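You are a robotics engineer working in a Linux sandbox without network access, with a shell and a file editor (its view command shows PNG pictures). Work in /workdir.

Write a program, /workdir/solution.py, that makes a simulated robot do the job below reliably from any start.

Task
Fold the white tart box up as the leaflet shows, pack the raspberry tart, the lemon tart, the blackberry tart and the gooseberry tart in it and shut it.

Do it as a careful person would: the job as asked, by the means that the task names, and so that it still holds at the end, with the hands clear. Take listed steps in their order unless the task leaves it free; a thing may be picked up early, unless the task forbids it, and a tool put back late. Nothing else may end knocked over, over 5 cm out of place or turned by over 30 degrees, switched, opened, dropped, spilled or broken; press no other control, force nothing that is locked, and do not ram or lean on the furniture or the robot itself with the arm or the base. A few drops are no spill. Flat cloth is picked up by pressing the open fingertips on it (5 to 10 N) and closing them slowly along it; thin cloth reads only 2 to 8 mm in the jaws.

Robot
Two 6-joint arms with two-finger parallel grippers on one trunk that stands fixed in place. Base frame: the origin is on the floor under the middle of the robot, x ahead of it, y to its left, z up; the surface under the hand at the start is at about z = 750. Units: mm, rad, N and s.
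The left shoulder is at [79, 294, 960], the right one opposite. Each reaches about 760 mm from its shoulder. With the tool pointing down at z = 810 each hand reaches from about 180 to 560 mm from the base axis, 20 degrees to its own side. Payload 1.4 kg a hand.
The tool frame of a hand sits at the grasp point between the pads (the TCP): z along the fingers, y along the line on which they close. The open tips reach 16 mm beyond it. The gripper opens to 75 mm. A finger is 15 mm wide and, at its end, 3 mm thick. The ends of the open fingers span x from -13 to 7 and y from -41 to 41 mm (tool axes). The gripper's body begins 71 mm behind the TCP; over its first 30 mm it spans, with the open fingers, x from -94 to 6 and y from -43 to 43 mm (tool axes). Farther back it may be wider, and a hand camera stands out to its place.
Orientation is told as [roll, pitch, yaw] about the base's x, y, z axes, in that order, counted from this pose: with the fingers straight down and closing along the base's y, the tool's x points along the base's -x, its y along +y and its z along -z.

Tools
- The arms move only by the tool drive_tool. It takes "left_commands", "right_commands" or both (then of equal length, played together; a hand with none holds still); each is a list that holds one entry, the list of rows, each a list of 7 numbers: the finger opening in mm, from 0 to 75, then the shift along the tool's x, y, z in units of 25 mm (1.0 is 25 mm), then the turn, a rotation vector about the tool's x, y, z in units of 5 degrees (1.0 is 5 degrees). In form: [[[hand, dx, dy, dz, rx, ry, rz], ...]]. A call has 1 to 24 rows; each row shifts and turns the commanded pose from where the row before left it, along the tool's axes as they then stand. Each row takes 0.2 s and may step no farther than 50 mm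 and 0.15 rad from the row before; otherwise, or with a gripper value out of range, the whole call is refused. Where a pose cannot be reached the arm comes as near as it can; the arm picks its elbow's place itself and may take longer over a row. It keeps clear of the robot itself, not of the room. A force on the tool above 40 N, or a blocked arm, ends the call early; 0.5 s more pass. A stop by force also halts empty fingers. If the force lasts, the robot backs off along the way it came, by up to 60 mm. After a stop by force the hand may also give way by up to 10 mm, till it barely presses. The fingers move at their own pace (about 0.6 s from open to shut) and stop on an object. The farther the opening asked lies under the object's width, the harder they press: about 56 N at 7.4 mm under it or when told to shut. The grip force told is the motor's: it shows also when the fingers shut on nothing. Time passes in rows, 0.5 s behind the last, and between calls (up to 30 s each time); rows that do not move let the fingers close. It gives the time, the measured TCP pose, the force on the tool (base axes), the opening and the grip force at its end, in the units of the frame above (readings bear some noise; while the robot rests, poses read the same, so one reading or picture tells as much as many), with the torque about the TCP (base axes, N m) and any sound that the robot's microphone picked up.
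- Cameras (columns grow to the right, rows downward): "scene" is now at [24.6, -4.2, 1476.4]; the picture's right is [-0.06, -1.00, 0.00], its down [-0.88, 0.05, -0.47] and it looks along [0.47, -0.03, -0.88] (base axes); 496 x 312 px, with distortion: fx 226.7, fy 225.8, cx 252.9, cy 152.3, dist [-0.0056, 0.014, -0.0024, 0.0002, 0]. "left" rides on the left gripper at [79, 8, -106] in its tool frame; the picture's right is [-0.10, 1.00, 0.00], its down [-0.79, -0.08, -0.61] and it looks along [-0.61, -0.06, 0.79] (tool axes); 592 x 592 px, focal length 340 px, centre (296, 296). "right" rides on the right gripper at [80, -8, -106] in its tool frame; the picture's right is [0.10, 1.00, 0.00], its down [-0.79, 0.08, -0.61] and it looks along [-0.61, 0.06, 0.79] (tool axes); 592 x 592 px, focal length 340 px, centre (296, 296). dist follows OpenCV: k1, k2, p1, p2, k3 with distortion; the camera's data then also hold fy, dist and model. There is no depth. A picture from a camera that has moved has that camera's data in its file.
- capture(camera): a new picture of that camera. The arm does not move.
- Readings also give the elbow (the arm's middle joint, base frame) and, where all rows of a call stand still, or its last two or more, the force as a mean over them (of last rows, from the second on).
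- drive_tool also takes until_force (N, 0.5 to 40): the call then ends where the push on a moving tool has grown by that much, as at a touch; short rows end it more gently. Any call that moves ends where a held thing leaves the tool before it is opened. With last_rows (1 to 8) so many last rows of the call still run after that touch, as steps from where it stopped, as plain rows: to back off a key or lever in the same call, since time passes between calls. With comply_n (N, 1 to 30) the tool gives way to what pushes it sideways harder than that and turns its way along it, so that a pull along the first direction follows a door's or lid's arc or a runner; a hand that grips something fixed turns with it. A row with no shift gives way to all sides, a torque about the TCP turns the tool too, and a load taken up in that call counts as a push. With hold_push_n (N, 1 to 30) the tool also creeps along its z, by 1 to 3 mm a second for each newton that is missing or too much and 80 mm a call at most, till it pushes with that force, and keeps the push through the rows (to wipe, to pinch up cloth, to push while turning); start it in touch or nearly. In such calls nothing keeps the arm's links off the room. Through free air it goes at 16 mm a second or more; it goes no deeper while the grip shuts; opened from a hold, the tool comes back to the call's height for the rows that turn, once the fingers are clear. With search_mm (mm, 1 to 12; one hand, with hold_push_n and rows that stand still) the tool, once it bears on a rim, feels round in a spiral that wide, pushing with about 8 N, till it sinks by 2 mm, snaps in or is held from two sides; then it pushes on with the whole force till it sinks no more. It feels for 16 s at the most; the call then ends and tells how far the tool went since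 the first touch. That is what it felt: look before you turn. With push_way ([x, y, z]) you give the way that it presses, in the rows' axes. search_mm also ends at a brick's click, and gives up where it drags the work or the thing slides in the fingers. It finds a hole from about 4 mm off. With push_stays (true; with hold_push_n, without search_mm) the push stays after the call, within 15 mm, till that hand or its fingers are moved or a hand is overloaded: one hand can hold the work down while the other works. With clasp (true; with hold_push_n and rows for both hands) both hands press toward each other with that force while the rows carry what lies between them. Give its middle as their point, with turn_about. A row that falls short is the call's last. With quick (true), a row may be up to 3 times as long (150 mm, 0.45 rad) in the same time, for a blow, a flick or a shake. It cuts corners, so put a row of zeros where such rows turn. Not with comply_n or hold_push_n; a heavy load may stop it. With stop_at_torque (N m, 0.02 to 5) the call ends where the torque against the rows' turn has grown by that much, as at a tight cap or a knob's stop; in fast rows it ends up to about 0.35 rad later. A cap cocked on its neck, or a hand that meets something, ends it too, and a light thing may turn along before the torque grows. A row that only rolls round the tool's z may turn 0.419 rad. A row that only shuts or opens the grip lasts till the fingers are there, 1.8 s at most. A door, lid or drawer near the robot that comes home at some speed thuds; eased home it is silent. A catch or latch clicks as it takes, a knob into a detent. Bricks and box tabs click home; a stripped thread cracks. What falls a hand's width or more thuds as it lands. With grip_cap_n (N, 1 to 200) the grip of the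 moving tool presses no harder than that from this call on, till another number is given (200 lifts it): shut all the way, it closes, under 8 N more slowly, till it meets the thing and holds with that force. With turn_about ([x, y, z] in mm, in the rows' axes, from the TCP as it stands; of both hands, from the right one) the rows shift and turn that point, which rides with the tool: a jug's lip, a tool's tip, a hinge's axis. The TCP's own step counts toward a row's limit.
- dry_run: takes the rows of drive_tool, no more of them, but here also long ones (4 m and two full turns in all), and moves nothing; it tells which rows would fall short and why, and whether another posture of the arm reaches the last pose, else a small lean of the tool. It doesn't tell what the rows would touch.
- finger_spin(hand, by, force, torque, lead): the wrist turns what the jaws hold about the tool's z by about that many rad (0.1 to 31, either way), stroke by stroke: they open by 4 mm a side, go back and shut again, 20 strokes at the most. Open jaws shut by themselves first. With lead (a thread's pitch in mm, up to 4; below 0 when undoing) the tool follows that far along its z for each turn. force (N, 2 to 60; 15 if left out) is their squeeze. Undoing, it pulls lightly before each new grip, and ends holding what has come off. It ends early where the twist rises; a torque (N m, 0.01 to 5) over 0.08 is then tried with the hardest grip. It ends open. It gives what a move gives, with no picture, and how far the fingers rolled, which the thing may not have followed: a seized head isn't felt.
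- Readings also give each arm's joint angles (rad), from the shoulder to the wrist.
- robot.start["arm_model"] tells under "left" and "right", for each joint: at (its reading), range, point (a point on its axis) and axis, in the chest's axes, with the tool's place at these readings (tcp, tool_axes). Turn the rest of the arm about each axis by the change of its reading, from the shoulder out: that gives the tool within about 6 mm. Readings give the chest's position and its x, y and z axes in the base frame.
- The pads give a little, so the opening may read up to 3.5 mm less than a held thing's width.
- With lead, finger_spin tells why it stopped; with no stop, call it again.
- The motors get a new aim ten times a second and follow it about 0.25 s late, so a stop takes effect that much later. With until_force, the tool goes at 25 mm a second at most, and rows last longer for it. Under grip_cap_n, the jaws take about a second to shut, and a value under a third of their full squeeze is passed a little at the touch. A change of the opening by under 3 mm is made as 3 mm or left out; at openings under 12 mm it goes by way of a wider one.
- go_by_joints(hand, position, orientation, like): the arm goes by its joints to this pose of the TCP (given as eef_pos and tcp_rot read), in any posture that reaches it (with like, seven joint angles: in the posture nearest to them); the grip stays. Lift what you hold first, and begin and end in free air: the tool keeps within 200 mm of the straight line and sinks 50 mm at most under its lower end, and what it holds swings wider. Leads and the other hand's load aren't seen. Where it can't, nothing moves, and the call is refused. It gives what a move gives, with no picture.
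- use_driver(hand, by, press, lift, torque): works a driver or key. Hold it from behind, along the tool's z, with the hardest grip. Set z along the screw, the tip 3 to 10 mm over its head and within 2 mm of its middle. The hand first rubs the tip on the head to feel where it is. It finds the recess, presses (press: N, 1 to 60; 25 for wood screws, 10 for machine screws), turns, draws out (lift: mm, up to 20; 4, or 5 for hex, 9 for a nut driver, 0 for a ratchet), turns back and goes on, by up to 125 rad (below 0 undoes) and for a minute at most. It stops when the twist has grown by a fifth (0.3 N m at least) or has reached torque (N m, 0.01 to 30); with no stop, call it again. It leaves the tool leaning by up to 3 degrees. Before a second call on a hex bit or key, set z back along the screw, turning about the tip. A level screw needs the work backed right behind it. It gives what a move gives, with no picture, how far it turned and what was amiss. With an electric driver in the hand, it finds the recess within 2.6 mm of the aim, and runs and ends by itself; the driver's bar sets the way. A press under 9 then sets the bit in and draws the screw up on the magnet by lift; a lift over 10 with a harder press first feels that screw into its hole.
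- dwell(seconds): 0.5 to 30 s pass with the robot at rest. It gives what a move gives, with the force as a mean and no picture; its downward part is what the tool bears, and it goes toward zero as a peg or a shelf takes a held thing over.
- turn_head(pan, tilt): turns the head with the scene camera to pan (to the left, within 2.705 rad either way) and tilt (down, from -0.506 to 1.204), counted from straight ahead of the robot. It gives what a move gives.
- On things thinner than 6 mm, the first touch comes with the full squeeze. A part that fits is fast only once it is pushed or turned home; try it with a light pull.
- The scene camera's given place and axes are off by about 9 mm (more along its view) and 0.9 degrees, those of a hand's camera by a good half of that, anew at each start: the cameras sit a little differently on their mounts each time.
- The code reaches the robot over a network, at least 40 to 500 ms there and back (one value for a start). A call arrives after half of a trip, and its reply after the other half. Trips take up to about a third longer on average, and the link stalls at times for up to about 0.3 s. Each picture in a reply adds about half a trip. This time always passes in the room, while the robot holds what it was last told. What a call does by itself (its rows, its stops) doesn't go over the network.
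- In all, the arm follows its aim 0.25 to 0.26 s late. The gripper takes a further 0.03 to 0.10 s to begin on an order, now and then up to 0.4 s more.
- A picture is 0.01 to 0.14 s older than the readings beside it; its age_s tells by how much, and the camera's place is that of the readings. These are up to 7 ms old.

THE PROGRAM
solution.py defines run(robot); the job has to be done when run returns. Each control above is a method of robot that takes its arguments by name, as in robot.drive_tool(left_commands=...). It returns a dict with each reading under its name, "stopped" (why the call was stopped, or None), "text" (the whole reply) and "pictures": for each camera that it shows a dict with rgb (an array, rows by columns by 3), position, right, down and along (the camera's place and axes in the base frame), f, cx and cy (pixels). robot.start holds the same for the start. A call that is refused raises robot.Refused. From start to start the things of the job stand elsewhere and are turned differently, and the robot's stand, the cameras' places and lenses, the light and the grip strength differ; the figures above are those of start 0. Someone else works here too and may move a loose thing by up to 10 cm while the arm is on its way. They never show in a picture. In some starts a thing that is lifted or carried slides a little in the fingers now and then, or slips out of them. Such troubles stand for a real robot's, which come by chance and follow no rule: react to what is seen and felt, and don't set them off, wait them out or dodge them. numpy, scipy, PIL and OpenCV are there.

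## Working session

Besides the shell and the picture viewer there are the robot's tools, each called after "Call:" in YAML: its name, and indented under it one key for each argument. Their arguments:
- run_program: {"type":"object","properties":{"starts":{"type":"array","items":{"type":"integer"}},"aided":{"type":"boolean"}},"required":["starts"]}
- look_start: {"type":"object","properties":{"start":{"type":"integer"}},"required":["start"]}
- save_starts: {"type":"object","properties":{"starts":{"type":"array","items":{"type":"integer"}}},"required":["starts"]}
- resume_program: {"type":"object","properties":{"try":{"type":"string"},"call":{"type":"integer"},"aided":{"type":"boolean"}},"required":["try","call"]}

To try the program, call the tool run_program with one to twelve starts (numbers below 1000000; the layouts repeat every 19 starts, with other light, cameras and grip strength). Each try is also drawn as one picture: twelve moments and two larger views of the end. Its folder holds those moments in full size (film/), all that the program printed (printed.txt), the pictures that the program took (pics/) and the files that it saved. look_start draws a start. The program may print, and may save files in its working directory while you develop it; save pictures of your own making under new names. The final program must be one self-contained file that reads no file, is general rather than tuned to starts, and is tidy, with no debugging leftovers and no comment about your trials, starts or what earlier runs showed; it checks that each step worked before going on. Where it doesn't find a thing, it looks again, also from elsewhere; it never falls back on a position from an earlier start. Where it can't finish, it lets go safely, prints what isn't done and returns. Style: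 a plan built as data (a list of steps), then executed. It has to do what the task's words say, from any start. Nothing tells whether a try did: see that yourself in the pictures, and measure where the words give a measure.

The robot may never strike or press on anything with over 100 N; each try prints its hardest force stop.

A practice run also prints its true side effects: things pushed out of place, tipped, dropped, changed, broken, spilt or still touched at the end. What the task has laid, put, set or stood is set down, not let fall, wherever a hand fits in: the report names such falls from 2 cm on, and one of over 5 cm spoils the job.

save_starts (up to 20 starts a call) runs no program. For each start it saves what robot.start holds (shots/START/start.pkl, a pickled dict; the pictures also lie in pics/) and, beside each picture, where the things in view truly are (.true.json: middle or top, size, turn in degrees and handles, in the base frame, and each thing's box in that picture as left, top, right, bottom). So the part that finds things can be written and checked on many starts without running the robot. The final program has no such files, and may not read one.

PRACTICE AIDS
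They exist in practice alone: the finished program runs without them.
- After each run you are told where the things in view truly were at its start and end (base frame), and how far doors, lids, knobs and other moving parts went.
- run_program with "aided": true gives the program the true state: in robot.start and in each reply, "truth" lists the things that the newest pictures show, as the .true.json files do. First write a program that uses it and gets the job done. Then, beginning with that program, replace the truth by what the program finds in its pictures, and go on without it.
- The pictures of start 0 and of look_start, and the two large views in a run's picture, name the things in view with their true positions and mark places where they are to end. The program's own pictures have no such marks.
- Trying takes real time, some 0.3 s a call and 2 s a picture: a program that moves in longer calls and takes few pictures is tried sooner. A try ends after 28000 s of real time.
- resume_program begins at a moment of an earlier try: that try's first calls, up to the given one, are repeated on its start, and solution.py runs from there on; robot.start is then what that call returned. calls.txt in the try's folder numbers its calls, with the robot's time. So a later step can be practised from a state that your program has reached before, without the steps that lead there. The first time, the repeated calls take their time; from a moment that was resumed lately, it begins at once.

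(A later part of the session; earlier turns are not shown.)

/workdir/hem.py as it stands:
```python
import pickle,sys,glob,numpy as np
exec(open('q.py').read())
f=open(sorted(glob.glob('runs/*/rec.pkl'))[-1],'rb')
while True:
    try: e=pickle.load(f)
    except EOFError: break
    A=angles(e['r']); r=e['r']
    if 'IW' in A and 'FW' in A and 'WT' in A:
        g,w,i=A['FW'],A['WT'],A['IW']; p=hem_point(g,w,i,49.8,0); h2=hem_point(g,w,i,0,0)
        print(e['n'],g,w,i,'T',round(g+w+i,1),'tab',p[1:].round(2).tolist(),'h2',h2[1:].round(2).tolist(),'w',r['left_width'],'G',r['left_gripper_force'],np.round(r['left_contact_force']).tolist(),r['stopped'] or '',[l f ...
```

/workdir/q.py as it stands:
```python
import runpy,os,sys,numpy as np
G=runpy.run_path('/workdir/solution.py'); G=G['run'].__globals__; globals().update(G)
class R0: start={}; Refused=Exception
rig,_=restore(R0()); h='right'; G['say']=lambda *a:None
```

```bash
cd /workdir; ./N 089 249 292; grep -n "def tip_box" -A28 crease.py hem.py | cut -d- -f3- | cut -c1-220; grep -h "" runs/071*/log.txt | tail -22 | cut -c1-200
```

```text
#249 r g[0,-45,78] e[0,-1,-1] w0 G40 F[-5,-1,0] B[378,-180,-10] FBe74 FFe81 FS83 FW42 NBe81 NFe85 NS88
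#250 r g[0,-45,18] e[-3,0,-2] w0 G41 F[-1,0,2]
#251 r g[0,-45,3] e[-2,1,2] w0 G41 F[-1,-3,28]
#252 l g[0,195,99] e[-4,0,-3] w0 G41 F[-5,2,2]
#253 l g[0,160,39] e[-1,1,0] w0 G41 F[-4,2,2]
#256 l g[0,102,49] e[4,-7,6] w0 G41 F[3,-3,8] B[378,-179,-10] FFe87 FS89 FW52 IW10 NFe87 NS89 WT100
#257 dwell FS90 FW50 IW9 NS90 WT103
#258 l g[0,147,89] e[1,0,-1] w0 G41 F[5,-2,-2] FFe86 FS88 FW49 IW2 NFe86 NS88 WT60
#259 l g[0,139,62] e[-3,0,-2] w30 G0 F[0,1,2]
#261 l g[0,96,19] e[1,-4,1] w27 G4 F[-4,0,0] FFe90 FS91 FW89 IW61 NFe90 NS91 WT98
#262 dwell
#263 l g[0,88,18] e[-2,2,1] w16 G29 F[-6,12,3] B[378,-178,-10] FFe92 FS90 FW91 IW92 NFe92 WT75
#264 l g[0,88,18] e[-2,6,1] w9 G53 F[4,1,6] FFe90 FS91 FW90 IW112 NFe90 WT68
#265 dwell
#266 l g[0,88,18] e[-2,6,1] w9 G28 F[6,0,6]
#267 l g[0,88,18] e[-2,6,1] w9 G18 F[5,-1,5] IW111 WT69
#268 l g[0,88,18] e[-1,6,1] w9 G12 F[-6,8,3]
#269 l g[0,88,18] e[-1,6,1] w10 G7 F[-7,8,3] IW109 WT71
#270 l g[0,88,18] e[-1,6,1] w10 G7 F[-6,7,3]
#271 l g[0,88,18] e[-1,4,0] w16 G0 F[1,0,2] FS90 IW102 WT77
#272 l g[0,88,18] e[0,3,1] w59 G0 F[-3,3,2] IW101 WT78
#273 l g[0,88,73] e[4,0,-2] w59 G0 F[2,0,-2]
#274 l g[0,88,63] e[3,2,0] w3 G0 F[-4,4,1]
!#275 heard: click, click
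#275 l g[0,88,51] e[2,3,2] w3 G1 F[4,-5,8] IW86 WT93
#276 l g[0,88,98] e[0,-1,-1] w60 G0 F[0,0,-3] FW89
#277 r g[0,-45,83] e[-2,3,0] w0 G40 F[0,-1,-2]
== 7 raise the back wall #277 t716
* best_place [381,-185,-10]->[380,-100,-10] hint(380, -100, -10) worth[19] space42
#278 l g[-252,549,180] e[-1,-1,2] w74 G0 F[3,1,1]
#279 r g[-87,19,80] e[-3,2,-1] w56 G0 F[-3,-5,1]
= #280 hand r25 share0.92 len304 moved[4,3,0] err[7,-4,-1] cam[0,0,0] FBe=82/74 WT=81/93 IW=99/86
#281 r g[-87,0,28] e[-2,1,0] w56 G0 F[-1,0,2]
#282 r g[-86,0,28] e[-1,0,-2] w2 G53 F[-2,-1,0] B[380,-178,-11] NS90
#283 r g[-107,79,28] e[-1,1,0] w2 G53 F[-2,-5,1] B[377,-97,-10]z754
* take_side_to right comfort21 cost1 near side al0 lean20 f-1
#284 r g[-86,0,28] e[-1,2,-1] w2 G53 F[-3,-5,4] B[376,-96,-10]
#285 r g[-86,-39,81] e[-1,-2,-1] w2 G53 F[2,6,7] B[369,-130,-11]z811 BW15 FBe75 FS89 IW89 WT90
#286 r g[-86,-119,93] e[2,-3,-8] w2 G53 F[0,5,7] B[357,-217,-9]z814 BW21 FBe79 IW92 NBe82 WT87
#287 dwell B[355,-217,-8]z812 BW22 FBe81 NS89
#288 r g[-86,0,28] e[-1,-15,11] w2 G53 F[-1,-7,11] B[372,-119,-9]z770 BW6 FBe74 NS90
#289 r g[-87,0,28] e[-1,-15,11] w2 G53 F[3,1,8] B[372,-120,-10]z770
#290 r g[-87,19,80] e[0,0,-2] w40 G0 F[0,1,-3] B[371,-122,-10] BW5
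#291 r g[-94,8,134] e[-2,-1,-2] w74 G0 F[2,4,0]
= #292 hand r45 share0.89 len680 moved[-3,-28,0] err[6,-6,0] cam[0,0,0] FBe=81/74 IW=99/92 BW=8/5
* best_place [377,-128,-10]->[380,-100,-10] hint(380, -100, -10) worth[19] space42
crease.py:424:def tip_box(rig,h,sx,sy,top,N=6):
    k='near side' if sx<0 else 'far side'; H=np.array([0,91.6*sy,1.5]); o=[]
    for al in (-40,0,40):
        for lam in (-40,-20,0,20,40):
            for f in (0,1):
                g=Grip(k,al,26,lam,f); p=g.on(rig.shape.but({k:90}))
                P=[Pose(H+about(EX,-t*sy)@(p.tip-H),about(EX,-t*sy)@p.rotation,0,-EZ*N*min(1,.4+t/25)) for t in np.linspace(0,top,int(top/5)+1)]
                c=min(card_gap(rig.shape,p.but(width=40),(k,)),card_gap(Shape({}),P[-1]))
                if c>3: m=margin(rig,h,[g.on(rig.shape,50,55)]+P[::3]+P[-1:])[0]; o.append((min(m,30,3*c)-abs(lam)/20-abs(al)/40,round(m),round(c),g.args,g,P))
    *x,g,P=max(o,key=lambda x:x[0]); say('tip',x[1:])
    take(rig,h,g); rig.go(h,P[0],spin=3); rig.go(h,*P,spin=4,speed=10); hold(rig,h,8); rig.go(h,*P[::-1],spin=5,speed=15); return g
def take(rig,h,g,shape=None,w=50,back=55,z=110):
    shape=shape or rig.shape
    travel(rig,h,g.on(shape,w,back),z); sight(rig,h,reach=15,swing=5); rig.go(h,g.on(shape,w),speed=10); rig.go(h,g.on(shape,14),g.on(shape,0),rest=3,grip_cap_n=200)
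def leave(rig,h,g,w=40,back=55):
    s=rig.shape; rig.go(h,g.on(s),g.on(s,14),g.on(s,w),g.on(s,w),g.on(s,w,back),speed=15)
def fold_options(rig,panel,alongs,As,t0,top,leans,skip=()):
    o=[]; S=rig.shape; A0=S.angles['back wall']
    for al in alongs:
      for lam in leans:
        for f in (0,1):
          for A in As:
            g=Grip(panel,al,26,lam,f)
            shapes=[S.but({panel:t0})]+[S.but({'back wall':A,panel:t}) for t in (80,120,top)]+[S.but({'back wall':min(A,50),panel:.64*(top-12)})]
            P=[g.on(shapes[0],50,45)]+[g.on(s) for s in shapes]+[g.on(shapes[-1],30,40)]
            c=min(card_gap(s,p,(g.panel,),True) for s,p in zip([S]+shapes+[shapes[-1]],P))
            if c[0]>-6 or (c[1] in skip and c[0]>-12): o.append((min(c[0],0),A,g,P))
    return o
def choose(rig,h,o,other=None):

crease.py:477:def tip_box(rig,h,sy,top,places,N=6):
    H=np.array([0,91.6*sy,1.5]); o=[]
    for k in ('near side','far side'):
      for al in (-45,-20,0,20,45):
        for lam in range(-50,51,10):
            for f in (0,1):
                g=Grip(k,al,26,lam,f); p=g.on(rig.shape.but({k:90}))
                P=[Pose(H+about(EX,-t*sy)@(p.tip-H),about(EX,-t*sy)@p.rotation,0,-EZ*N*min(1,.4+t/25)) for t in np.linspace(0,top,int(top/5)+1)]
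                c=min(card_gap(rig.shape,p.but(width=40),(k,)),card_gap(Shape({}),P[-1]))
                if c>4: o.append((g,P))
    B=[(x,y,np.radians(t)) for x,y,t in places]
    m=np.minimum(comfort(rig.arms[h],B,[P[::3]+P[-1:] for g,P in o]),comfort(rig.arms[h],[rig.box.values],[[g.on(rig.shape,50,55),P[0]] for g,P in o]))
    i,j=np.unravel_index(m.argmax(),m.shape); g,P=o[j]; say('tip',round(m.max()),places[i],g.panel,g.args)
    take(rig,h,g); carry(rig,h,*places[i]); rig.go(h,P[0],spin=3); rig.go(h,*P[:9],spin=4,speed=10); rig.go(h,*P[9:],spin=4,speed=10); hold(rig,h,8); rig.go(h,*P[::-1],spin=5,speed=15); return g
def flap_options(rig,panel,hand0s,top,As):
    depth=18 if top<130 else 25
    S=rig.shape; A0=S.angles['back wall']; end=.64*(top-12); o=[]; s={'near wing':-1,'far wing':1,'flap':0}[panel]
    for al in ([s*a for a in (-30,-5,20,40)] if s else (-45,0,45)):
      for lam in range(-70,71,14):
        for f in (0,1):
          g=Grip(panel,al,depth,lam,f)
          for h0 in hand0s:
            first=S.but({panel:h0}); a=[g.on(first,70,45),g.on(first,70)]
            c0=min(card_gap(S,p) for p in a)
            if c0<0: continue
            for A in As:
                shapes=[first]+[S.but({'back wall':b,panel:t}) for b,t in (((A0+A)/2,(h0+top)/2),(A,top))]+[S.but({panel:max(end,h0)})]
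                P=[g.on(s) for s in shapes]+[g.on(shapes[-1],30,45)]
                c=min(card_gap(s,p,(g.panel,)) for s,p in zip(shapes+[shapes[-1]],P))
#242 l g[0,88,148] e[4.4,-2.9,5.6] w60 F[-5,7,-2] r[-1,-2,0] M[-1,-4,-3] G0 r g[0,-45,3] e[3.9,3.1,-0.4] w0 F[0,0,16] r[1,-1,-1] M[10,-5,-1] G41 B379,-184,751,-10 FBe82 FS91 FW90 FWg1 IW99 NBe81 NFe90
#243 l g[-238,558,180] e[-0.7,-0.7,3.4] w75 F[-3,-2,-1] r[0,0,0] M[3,-2,6] G0 r g[0,-45,3] e[3.9,3.2,-0.4] w0 F[-1,-1,16] r[1,-1,-1] M[3,-8,2] G40 B379,-184,751,-10 FBe82 FS91 FW90 FWg1 IW99 NBe81 NFe
#244 r g[0,-45,83] e[2.8,4.2,0.9] w0 F[0,0,-3] r[1,-1,0] M[3,-2,-1] G41 B379,-184,751,-10 FBe82 FS91 FW90 FWg1 IW99 NBe81 NFe90 NS90 WT80 
tip 42 (380, -100, -10) near side (-45, 26, 30, 1)
#245 r g[-86,-18,75] e[0.8,-1.4,1.0] w50 F[0,0,1] r[0,0,0] M[-3,6,-6] G0 B379,-184,751,-10 FBe82 FS91 FW90 FWg1 IW99 NBe81 NFe90 NS90 WT80 
  sight 0.97 48 tip[-92.4, -23.2, 74.4] vs truth[-6.8, 1.2, -1.7] yaw0.3 tilt[0.1, -0.1]
#247 r g[-86,-45,28] e[1.6,-0.4,1.5] w50 F[1,4,9] r[0,0,0] M[121,-3,3] G1 B379,-184,752,-10 FBe82 FS91 FW90 FWg1 IW99 NBe81 NFe90 NS90 WT80 
#248 r g[-86,-45,28] e[2.6,-1.6,2.3] w2 F[-1,-1,8] r[0,0,0] M[84,10,-16] G53 B381,-187,753,-10 tilt1 FBe82 FS91 FW90 FWg1 IW99 NBe81 NFe90 NS92 WT80 
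#249 r g[-107,39,28] e[3.0,-1.3,3.0] w2 F[-1,-6,5] r[0,0,0] M[53,-3,3] G53 B378,-102,754,-10 tilt1 FBe82 FS91 FW90 FWg1 IW99 NBe81 NFe90 NS91 WT80 
#250 r g[-86,-45,28] e[2.5,-0.3,3.5] w2 F[-1,-7,8] r[0,0,0] M[76,1,3] G53 B378,-101,753,-10 tilt1 FBe82 FS91 FW90 FWg1 IW99 NBe81 NFe90 NS91 WT80 
#251 r g[-86,-73,51] e[2.9,-2.3,0.7] w2 F[-1,3,18] r[-1,-1,-1] M[-48,2,-18] G53 B372,-121,809,-10 tilt39 BW39 FBe85 FS89 FW90 FWg1 IW99 NBe84 NFe90 NS89 NW1 WT80 
#252 r g[-86,-118,48] e[4.9,-0.3,-2.1] w2 F[-2,1,7] r[0,-1,-1] M[9,2,-12] G53 B361,-185,845,-9 tilt90 BW90 FBe90 FS89 FW90 FWg1 IW99 NBe90 NFe90 NS89 NW1 WT80 
#253 r g[-86,-118,48] e[4.5,-0.3,-2.1] w2 F[-1,1,7] r[0,-1,0] M[10,-1,-6] G53 B360,-185,845,-9 tilt90 BW90 FBe90 FS89 FW90 FWg1 IW99 NBe90 NFe90 NS89 NW1 WT80 
#254 r g[-86,-45,28] e[3.3,2.0,2.7] w2 F[-2,-1,6] r[0,-1,0] M[-17,12,6] G52 B377,-96,752,-9 BW35 FBe84 FS89 FW90 FWg1 IW99 NBe85 NFe90 NS90 NW1 WT80 
#255 r g[-86,-18,75] e[2.7,1.3,-3.6] w40 F[1,0,-2] r[1,-1,0] M[1,-4,8] G0 B372,-91,751,-6 BW35 FBe84 FS89 FW90 FWg1 IW99 LID-1 NBe84 NFe90 NS89 NW1 WT80 
#256 r g[-96,-321,180] e[-0.2,0.7,-4.5] w75 F[-1,1,-3] r[0,-1,0] M[-7,-3,-5] G0 B372,-91,751,-6 BW35 FBe84 FS89 FWg1 LID-1 NBe84 NFe90 NS89 NW1 WT80 
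```

```bash
cd /workdir && wc -l fin/*
```

```text
   237 fin/1_chain.py
   132 fin/2_card.py
   302 fin/3_vision.py
   110 fin/4_room.py
   126 fin/5_arm.py
   250 fin/6_rig.py
   214 fin/7_holds.py
   604 fin/8_steps.py
    73 fin/9_plan.py
  2048 total
```

```bash
cd /workdir && cat fin/1_chain* fin/2_card*
```

```text
"""Folds the tart box as its leaflet shows, packs the four tarts in it and shuts the lid. Units: mm, N, s."""
import re
from collections import namedtuple
from contextlib import suppress
from copy import copy
from itertools import permutations, product

import cv2
import numpy as np
from scipy.ndimage import distance_transform_edt, map_coordinates
from scipy.optimize import least_squares
from scipy.spatial.transform import Rotation

HANDS = ("left", "right")
OTHER = {"left": "right", "right": "left"}
TABLE = 750.0
CARD = 3.0
DOWN = np.diag([-1.0, 1.0, -1.0])
TIP = np.array([1.0, 0.0, 16.0])
CAMERA = np.array([79.0, 0.0, -122.0])
EX, EY, EZ = np.eye(3)


class Trouble(Exception):
    """Something has not gone as it should."""


# ---------------------------------------------------------------- poses and kinematics


def turn(vector):
    """The rotation matrix of a rotation vector."""
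    x, y, z = vector
    angle = np.sqrt(x * x + y * y + z * z)
    if angle < 1e-9:
        return np.eye(3)
    k = np.array([[0, -z, y], [z, 0, -x], [-y, x, 0]]) / angle
    return np.eye(3) + np.sin(angle) * k + (1 - np.cos(angle)) * k @ k


def about(axis, degrees):
    return turn(np.asarray(axis, float) * np.radians(degrees))


def rotvec(matrix):
    return Rotation.from_matrix(matrix).as_rotvec()


def orthonormal(matrix):
    u, _, vt = np.linalg.svd(matrix)
    return u @ vt


def sin(degrees):
    return np.sin(np.radians(degrees))


def cos(degrees):
    return np.cos(np.radians(degrees))


def attitude(yaw, lean=0.0):
    """A hand that points down. At yaw 0 it closes along Y with its camera at -X; lean lowers the camera's side."""
    return about(EZ, yaw) @ about(EY, -lean) @ DOWN


def hand_balls(width):
    """The hand as balls (x, y, z, radius) in the tool frame."""
    finger = [(1, 1, 12, 4), (-3, 2, 0, 7), (-1, 4, -16, 7), (-16, 4, -14, 8), (-2, 6, -34, 9), (-22, 7, -32, 10),
              (-38, 7, -36, 9), (-3, 10, -54, 10), (-28, 10, -54, 12), (-56, 10, -54, 11), (-84, 10, -60, 11)]
    balls = [(x, side * (y + width / 2), z, radius) for x, y, z, radius in finger for side in (-1, 1)]
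    balls += [(x, y, -80, 17) for x in (-10, -44, -78) for y in (-28, 0, 28)]
    balls += [(-44, 0, z, 31) for z in (-112, -140, -168)] + [(15, 0, -122, 9), (45, 0, -120, 9), (79, 0, -112, 21)]
    return np.array(balls, float)


def gap_between(a, b):
    """The least distance between two sets of balls."""
    apart = np.linalg.norm(a[..., :, None, :3] - b[..., None, :, :3], axis=-1)
    return (apart - a[..., :, None, 3] - b[..., None, :, 3]).min((-1, -2))


class Frame:
    """A place on the table: x, y and the turn in degrees."""

    def __init__(self, x, y, yaw):
        self.values = np.array([x, y, yaw], float)
        self.origin, self.rotation = np.array([x, y, TABLE]), about(EZ, yaw)

    def world(self, points):
        return np.asarray(points, float) @ self.rotation.T + self.origin

    def local(self, points):
        return (np.asarray(points, float) - self.origin) @ self.rotation

    def distance(self, other):
        """About how far a corner of the box goes from one place to the other."""
        change = self.values - other.values
        return np.hypot(*change[:2]) + 2 * abs(change[2])


WORLD = Frame(0, 0, 0)


class Pose:
    """The middle of the finger tips, the hand's rotation, its opening and the force that it pushes with."""

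    def __init__(self, tip, rotation, width=0.0, push=(0, 0, 0)):
        self.tip, self.rotation = np.array(tip, float), rotation
        self.width, self.push = float(width), np.array(push, float)

    def but(self, tip=None, width=None, push=None, shift=(0, 0, 0)):
        return Pose(np.add(self.tip if tip is None else tip, shift), self.rotation,
                    self.width if width is None else width, self.push if push is None else push)

    def back(self, length):
        """The same pose, drawn back along the fingers."""
        return self.but(shift=-length * self.rotation[:, 2])

    def toward(self, other, share):
        rotation = self.rotation @ turn(rotvec(self.rotation.T @ other.rotation) * share)
        return Pose(self.tip + (other.tip - self.tip) * share, rotation,
                    self.width + (other.width - self.width) * share, self.push + (other.push - self.push) * share)

    def seen_from(self, frame, own):
        """This pose of the frame own, told in another frame."""
        change = frame.rotation.T @ own.rotation
        return Pose(frame.local(own.world(self.tip)), change @ self.rotation, self.width, change @ self.push)

    def balls(self):
        balls = hand_balls(self.width + 3)
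        balls[:, :3] = (balls[:, :3] - TIP) @ self.rotation.T + self.tip
        return balls


def read_pose(reply, hand):
    rotation = Rotation.from_euler("xyz", reply[hand + "_tcp_rot"]).as_matrix() @ DOWN
    return np.array(reply[hand + "_eef_pos"], float), rotation


class Chain:
    """The kinematics of one arm as its motors read it."""

    JOINTS = [0, 1, 3, 4, 5, 6]
    # The give of each joint in rad per N m: in its motor, which the readings show, and behind it, which they don't.
    GIVE = np.array([1 / 300] * 3 + [1 / 11] * 3)
    HIDDEN_GIVE = np.array([0.0012, 0.0012, 0.0016, 0.0065, 0.0065, 0.0065])
    # How far friction lets each joint trail its command.
    FRICTION = np.array([0.0005, 0.003, 0.003, 0.008, 0.009, 0.009])

    def __init__(self, start, hand):
        model = start["arm_model"][hand]
        axes, origin = np.array(start["chest axes"]).T, np.array(start["chest position"])
        self.at = np.array(model["at"])[self.JOINTS]
        self.limits = np.array(model["range"])[self.JOINTS]
        self.limits[2, 0] = 0.4
        self.points = np.array(model["point"])[self.JOINTS] @ axes.T + origin
        self.axes = np.array(model["axis"])[self.JOINTS] @ axes.T
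        self.axes /= np.linalg.norm(self.axes, axis=1)[:, None]
        self.skews = np.cross(np.eye(3), self.axes[:, None])
        self.tcp = axes @ np.array(model["tcp"]) + origin
        self.tool = orthonormal(axes @ np.array(model["tool_axes"]).T)

    def forward(self, q):
        """TCP position and rotation, and each joint's point and axis, for one posture or many."""
        angles = (q - self.at)[..., None, None]
        turns = np.eye(3) + np.sin(angles) * self.skews + (1 - np.cos(angles)) * (self.skews @ self.skews)
        rotation, shift = np.eye(3), np.zeros(3)
        points, axes = np.empty(q.shape + (3,)), np.empty(q.shape + (3,))
        for i in range(6):
            points[..., i, :], axes[..., i, :] = rotation @ self.points[i] + shift, rotation @ self.axes[i]
            rotation = rotation @ turns[..., i, :, :]
            shift = points[..., i, :] - rotation @ self.points[i]
        return rotation @ self.tcp + shift, rotation @ self.tool, points, axes

    def step(self, q, to):
        """The TCP's shift and turn from one posture to another, in the tool's axes."""
        (start, end), (axes, rotation) = self.forward(np.array([q, to]))[:2]
        return np.r_[(end - start) @ axes, rotvec(axes.T @ rotation)]

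    def inverse(self, position, rotation, q):
        """The joint angles near q for a TCP pose, or None."""
        q = np.array(q, float)
        for _ in range(25):
            p, r, points, axes = self.forward(q)
            miss = np.r_[(position - p) / 200, rotvec(rotation @ r.T)]
            if np.abs(miss).max() < 2e-4:
                return q
            jac = np.r_[np.cross(axes, p - points).T / 200, axes.T]
            step = np.linalg.solve(jac.T @ jac + 1e-4 * np.eye(6), jac.T @ miss)
            q += step * min(1.0, 0.5 / np.abs(step).max())
            q[2] = max(q[2], 0.3)
        return None

    def postures(self, positions, rotations):
        """The joint angles for many TCP poses at once, in closed form."""
        tcp, tool, points, axes = self.forward(np.zeros(6))
        side = axes[0, 2]
        centre = np.array([points[5, 0], points[0, 1], points[5, 2]])
        upper, fore, last = points[2] - points[1], points[3] - points[2], centre[2] - points[3, 2]
        wrist = positions + rotations @ (tool.T @ (centre - tcp))
        out = wrist - points[0]
        azimuth = np.arctan2(out[..., 1], out[..., 0])
        c, s = np.cos(azimuth)[..., None], np.sin(azimuth)[..., None]
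        ahead, up = c * rotations[..., 0, :] + s * rotations[..., 1, :], rotations[..., 2, :]
        sideways = side * (c * rotations[..., 1, :] - s * rotations[..., 0, :])
        pitch = np.arctan2(ahead[..., 2], up[..., 2]) % (2 * np.pi)
        roll = np.arctan2(up[..., 0] * np.sin(pitch) - ahead[..., 0] * np.cos(pitch),
                          ahead[..., 1] * np.cos(pitch) - up[..., 1] * np.sin(pitch))
        roll = (np.pi - side * (np.pi / 2 + roll)) % (2 * np.pi) - np.pi
        far = np.hypot(out[..., 0], out[..., 1]) - last * np.sin(pitch) - (points[1, 0] - points[0, 0])
        high = wrist[..., 2] - last * np.cos(pitch) - points[1, 2]
        a, b = np.hypot(upper[0], upper[2]), np.hypot(fore[0], fore[2])
        bend = np.arccos(np.clip((far ** 2 + high ** 2 - a * a - b * b) / (2 * a * b), -1, 1))
        shoulder = np.arctan2(far, high) - np.arctan2(b * np.sin(bend), a + b * np.cos(bend))
        elbow = bend - np.arctan2(fore[0], fore[2])
        swing = np.arccos(np.clip(sideways[..., 2], -1, 1))
        return np.stack([azimuth * side, shoulder, elbow, pitch - shoulder - elbow, swing, roll], -1)

    def room(self, q):
        """How far the joints are from their nearest stop, or from the stretched elbow."""
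        return np.minimum(q - self.limits[:, 0], self.limits[:, 1] - q).min(-1)

    def effort(self, q, push):
        """The joints' torques with which the finger tips push with this force."""
        position, rotation, points, axes = self.forward(q)
        return np.cross(axes, position + rotation @ TIP - points) @ push / 1000

    def weight(self, q):
        """The torque of the links' weight on each joint."""
        _, rotation, points, axes = self.forward(q)
        centres = [points[1:3].mean(0), points[2:4].mean(0), points[4], points[5] + rotation[:, 2] * 45]
        torque = np.zeros(6)
        for centre, mass, last in zip(centres, (1.5, 1.0, 0.8, 0.75), (2, 3, 4, 6)):
            arm = centre - points[:last]
            torque[:last] += mass * 9.81e-3 * (arm[:, 0] * axes[:last, 1] - arm[:, 1] * axes[:last, 0])
        return torque
# ---------------------------------------------------------------- the card
# The box frame has its origin on the table under the middle of the base, Y toward the double front wall and
# Z up; the far side is at +X. All measures are those of the flat blank.


def oblong(x0, x1, y0, y1):
    return [(x0, y0), (x1, y0), (x1, y1), (x0, y1)]


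def edge_samples(polygon, step=4.0):
    """Points along a convex polygon in the middle of the card, and their normals out of it."""
    corners = np.c_[polygon, np.full(len(polygon), CARD / 2)]
    samples = []
    for a, b in zip(corners, np.roll(corners, -1, 0)):
        length = np.linalg.norm(b - a)
        if length >= 8:
            normal = np.cross(b - a, EZ) / length
            normal *= np.sign(normal @ (a - corners.mean(0)))
            shares = np.linspace(2, length - 2, max(2, int(length / step))) / length
            samples += [(a + (b - a) * share, normal) for share in shares]
    return np.array(samples)


def half_planes(polygon):
    """The edges of a convex polygon as eight rows (normal, distance), some of them twice."""
    corners = np.array(polygon, float)
    normals = (np.roll(corners, -1, 0) - corners) @ [[0, -1], [1, 0]]
    normals /= np.linalg.norm(normals, axis=1)[:, None] * np.sign(normals[0] @ (corners[0] - corners.mean(0)))
    return np.resize(np.c_[normals, (normals * corners).sum(1)], (8, 3))


class Panel:
    """A stiff part of the card: the panel that it hangs on, the middle of its crease and the way out from it."""

    def __init__(self, parent, hinge, out, *pieces):
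        self.parent, self.hinge, self.out = parent, np.r_[hinge, CARD / 2], np.r_[out, 0.0]
        self.axis, self.pieces = np.cross(self.out, EZ), [np.array(piece, float) for piece in pieces]
        self.length = max(((piece - hinge) @ out).max() for piece in self.pieces)
        self.samples = np.concatenate([edge_samples(piece) for piece in pieces])


def make_panels():
    front_ear = np.array([(89.5, 88), (134, 88), (134, 127), (124, 147.2), (89.5, 147.2)])
    back_ear = np.array([(89.5, -88), (134, -88), (134, -124), (124, -144.6), (89.5, -144.6)])
    wing = np.array([(81.5, -147), (90, -148.7), (97, -153), (110, -168), (123, -192), (123, -291), (81.5, -308.5)])
    inner_wall = [(-84, 147.3), (84, 147.3), (81.3, 193.6), (-81.3, 193.6)]
    tabs = oblong(-62, -32.5, 193.6, 196.4), oblong(32.5, 62, 193.6, 196.4)
    panels = {
        "base": Panel(None, (0, 0), (0, 0), oblong(-86.5, 86.5, -91.7, 91.6)),
        "front wall": Panel("base", (0, 91.6), (0, 1), oblong(-86.5, 86.5, 91.6, 140.5)),
        "wall top": Panel("front wall", (0, 140.5), (0, 1), oblong(-84, 84, 140.5, 147.3)),
        "inner wall": Panel("wall top", (0, 147.3), (0, 1), inner_wall, *tabs),
        "back wall": Panel("base", (0, -91.7), (0, -1), oblong(-86.5, 86.5, -140.8, -91.7)),
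        "lid": Panel("back wall", (0, -140.8), (0, -1), oblong(-81.5, 81.5, -314, -140.8)),
        "flap": Panel("lid", (0, -314), (0, -1), [(-76, -314), (76, -314), (66, -355), (-66, -355)]),
    }
    for name, x in (("far", 1), ("near", -1)):
        side = f"{name} side"
        panels[side] = Panel("base", (86.5 * x, 0), (x, 0), oblong(86.5 * x, 135.6 * x, -88, 88))
        panels[f"{name} front ear"] = Panel(side, (110 * x, 88), (0, 1), front_ear * [x, 1])
        panels[f"{name} back ear"] = Panel(side, (110 * x, -88), (0, -1), back_ear * [x, 1])
        panels[f"{name} wing"] = Panel("lid", (81.5 * x, -240), (x, 0), wing * [x, 1])
    return panels


PANELS = make_panels()
SIDES = ("far side", "near side")
PIECES = [name for name, panel in PANELS.items() for _ in panel.pieces]
PIECE_EDGES = np.array([half_planes(piece) for panel in PANELS.values() for piece in panel.pieces])
OWNERS = np.array([name for name, panel in PANELS.items() for _ in panel.samples])


def family(name):
    """A panel and all that hang on it."""
    return [name] + [kin for child, panel in PANELS.items() if panel.parent == name for kin in family(child)]


def rest_after(angle):
    """The angle that a crease springs back to when it has been held at this one."""
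    return max(0.0, 0.64 * (angle - 12))


class Shape:
    """The card with its creases at given angles in degrees."""

    def __init__(self, angles):
        self.angles = {name: float(angles.get(name, 0.0)) for name in PANELS}
        self.places = {"base": (np.eye(3), np.zeros(3))}
        for name, panel in PANELS.items():
            if panel.parent:
                rotation, shift = self.places[panel.parent]
                fold = about(panel.axis, self.angles[name])
                self.places[name] = rotation @ fold, rotation @ (panel.hinge - fold @ panel.hinge) + shift

    def __getitem__(self, name):
        return self.angles[name]

    def but(self, changes):
        return Shape({**self.angles, **changes})

    def point(self, name, flat):
        """Where a point of the flat blank has got to."""
        rotation, shift = self.places[name]
        return np.asarray(flat, float) @ rotation.T + shift

    def solids(self):
        """The corners of each piece's two faces."""
        for name, panel in PANELS.items():
            for piece in panel.pieces:
                yield [self.point(name, np.c_[piece, np.full(len(piece), z)]) for z in (0.0, CARD)]

    def edges(self):
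        """For all edge samples: the point, the way out of the panel and the panel's normal."""
        parts = [(self.point(name, panel.samples[:, 0]), panel.samples[:, 1] @ self.places[name][0].T,
                  np.tile(self.places[name][0][:, 2], (len(panel.samples), 1))) for name, panel in PANELS.items()]
        return [np.concatenate(part) for part in zip(*parts)]

    def motion(self, crease, points, owners):
        """How points of the card move for a degree more at a crease."""
        panel = PANELS[crease]
        way = np.cross(self.places[crease][0] @ panel.axis, points - self.point(crease, panel.hinge))
        return np.radians(way) * np.isin(owners, family(crease))[:, None]

    def gap(self, balls, skip=()):
        """The least distance of balls from the table and from the panels that are not skipped."""
        kept = [i for i, name in enumerate(PIECES) if name not in skip]
        rotations, shifts = map(np.array, zip(*(self.places[PIECES[i]] for i in kept)))
        local = (balls[..., None, :, :3] - shifts[:, None]) @ rotations
        edges = PIECE_EDGES[kept]
        beside = (local[..., :2] @ edges[..., :2].transpose(0, 2, 1) - edges[:, None, :, 2]).max(-1)
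        apart = np.hypot(np.maximum(beside, 0), np.maximum(np.abs(local[..., 2] - CARD / 2) - CARD / 2, 0))
        return (np.minimum(apart.min(-2), balls[..., 2]) - balls[..., 3]).min(-1)
```

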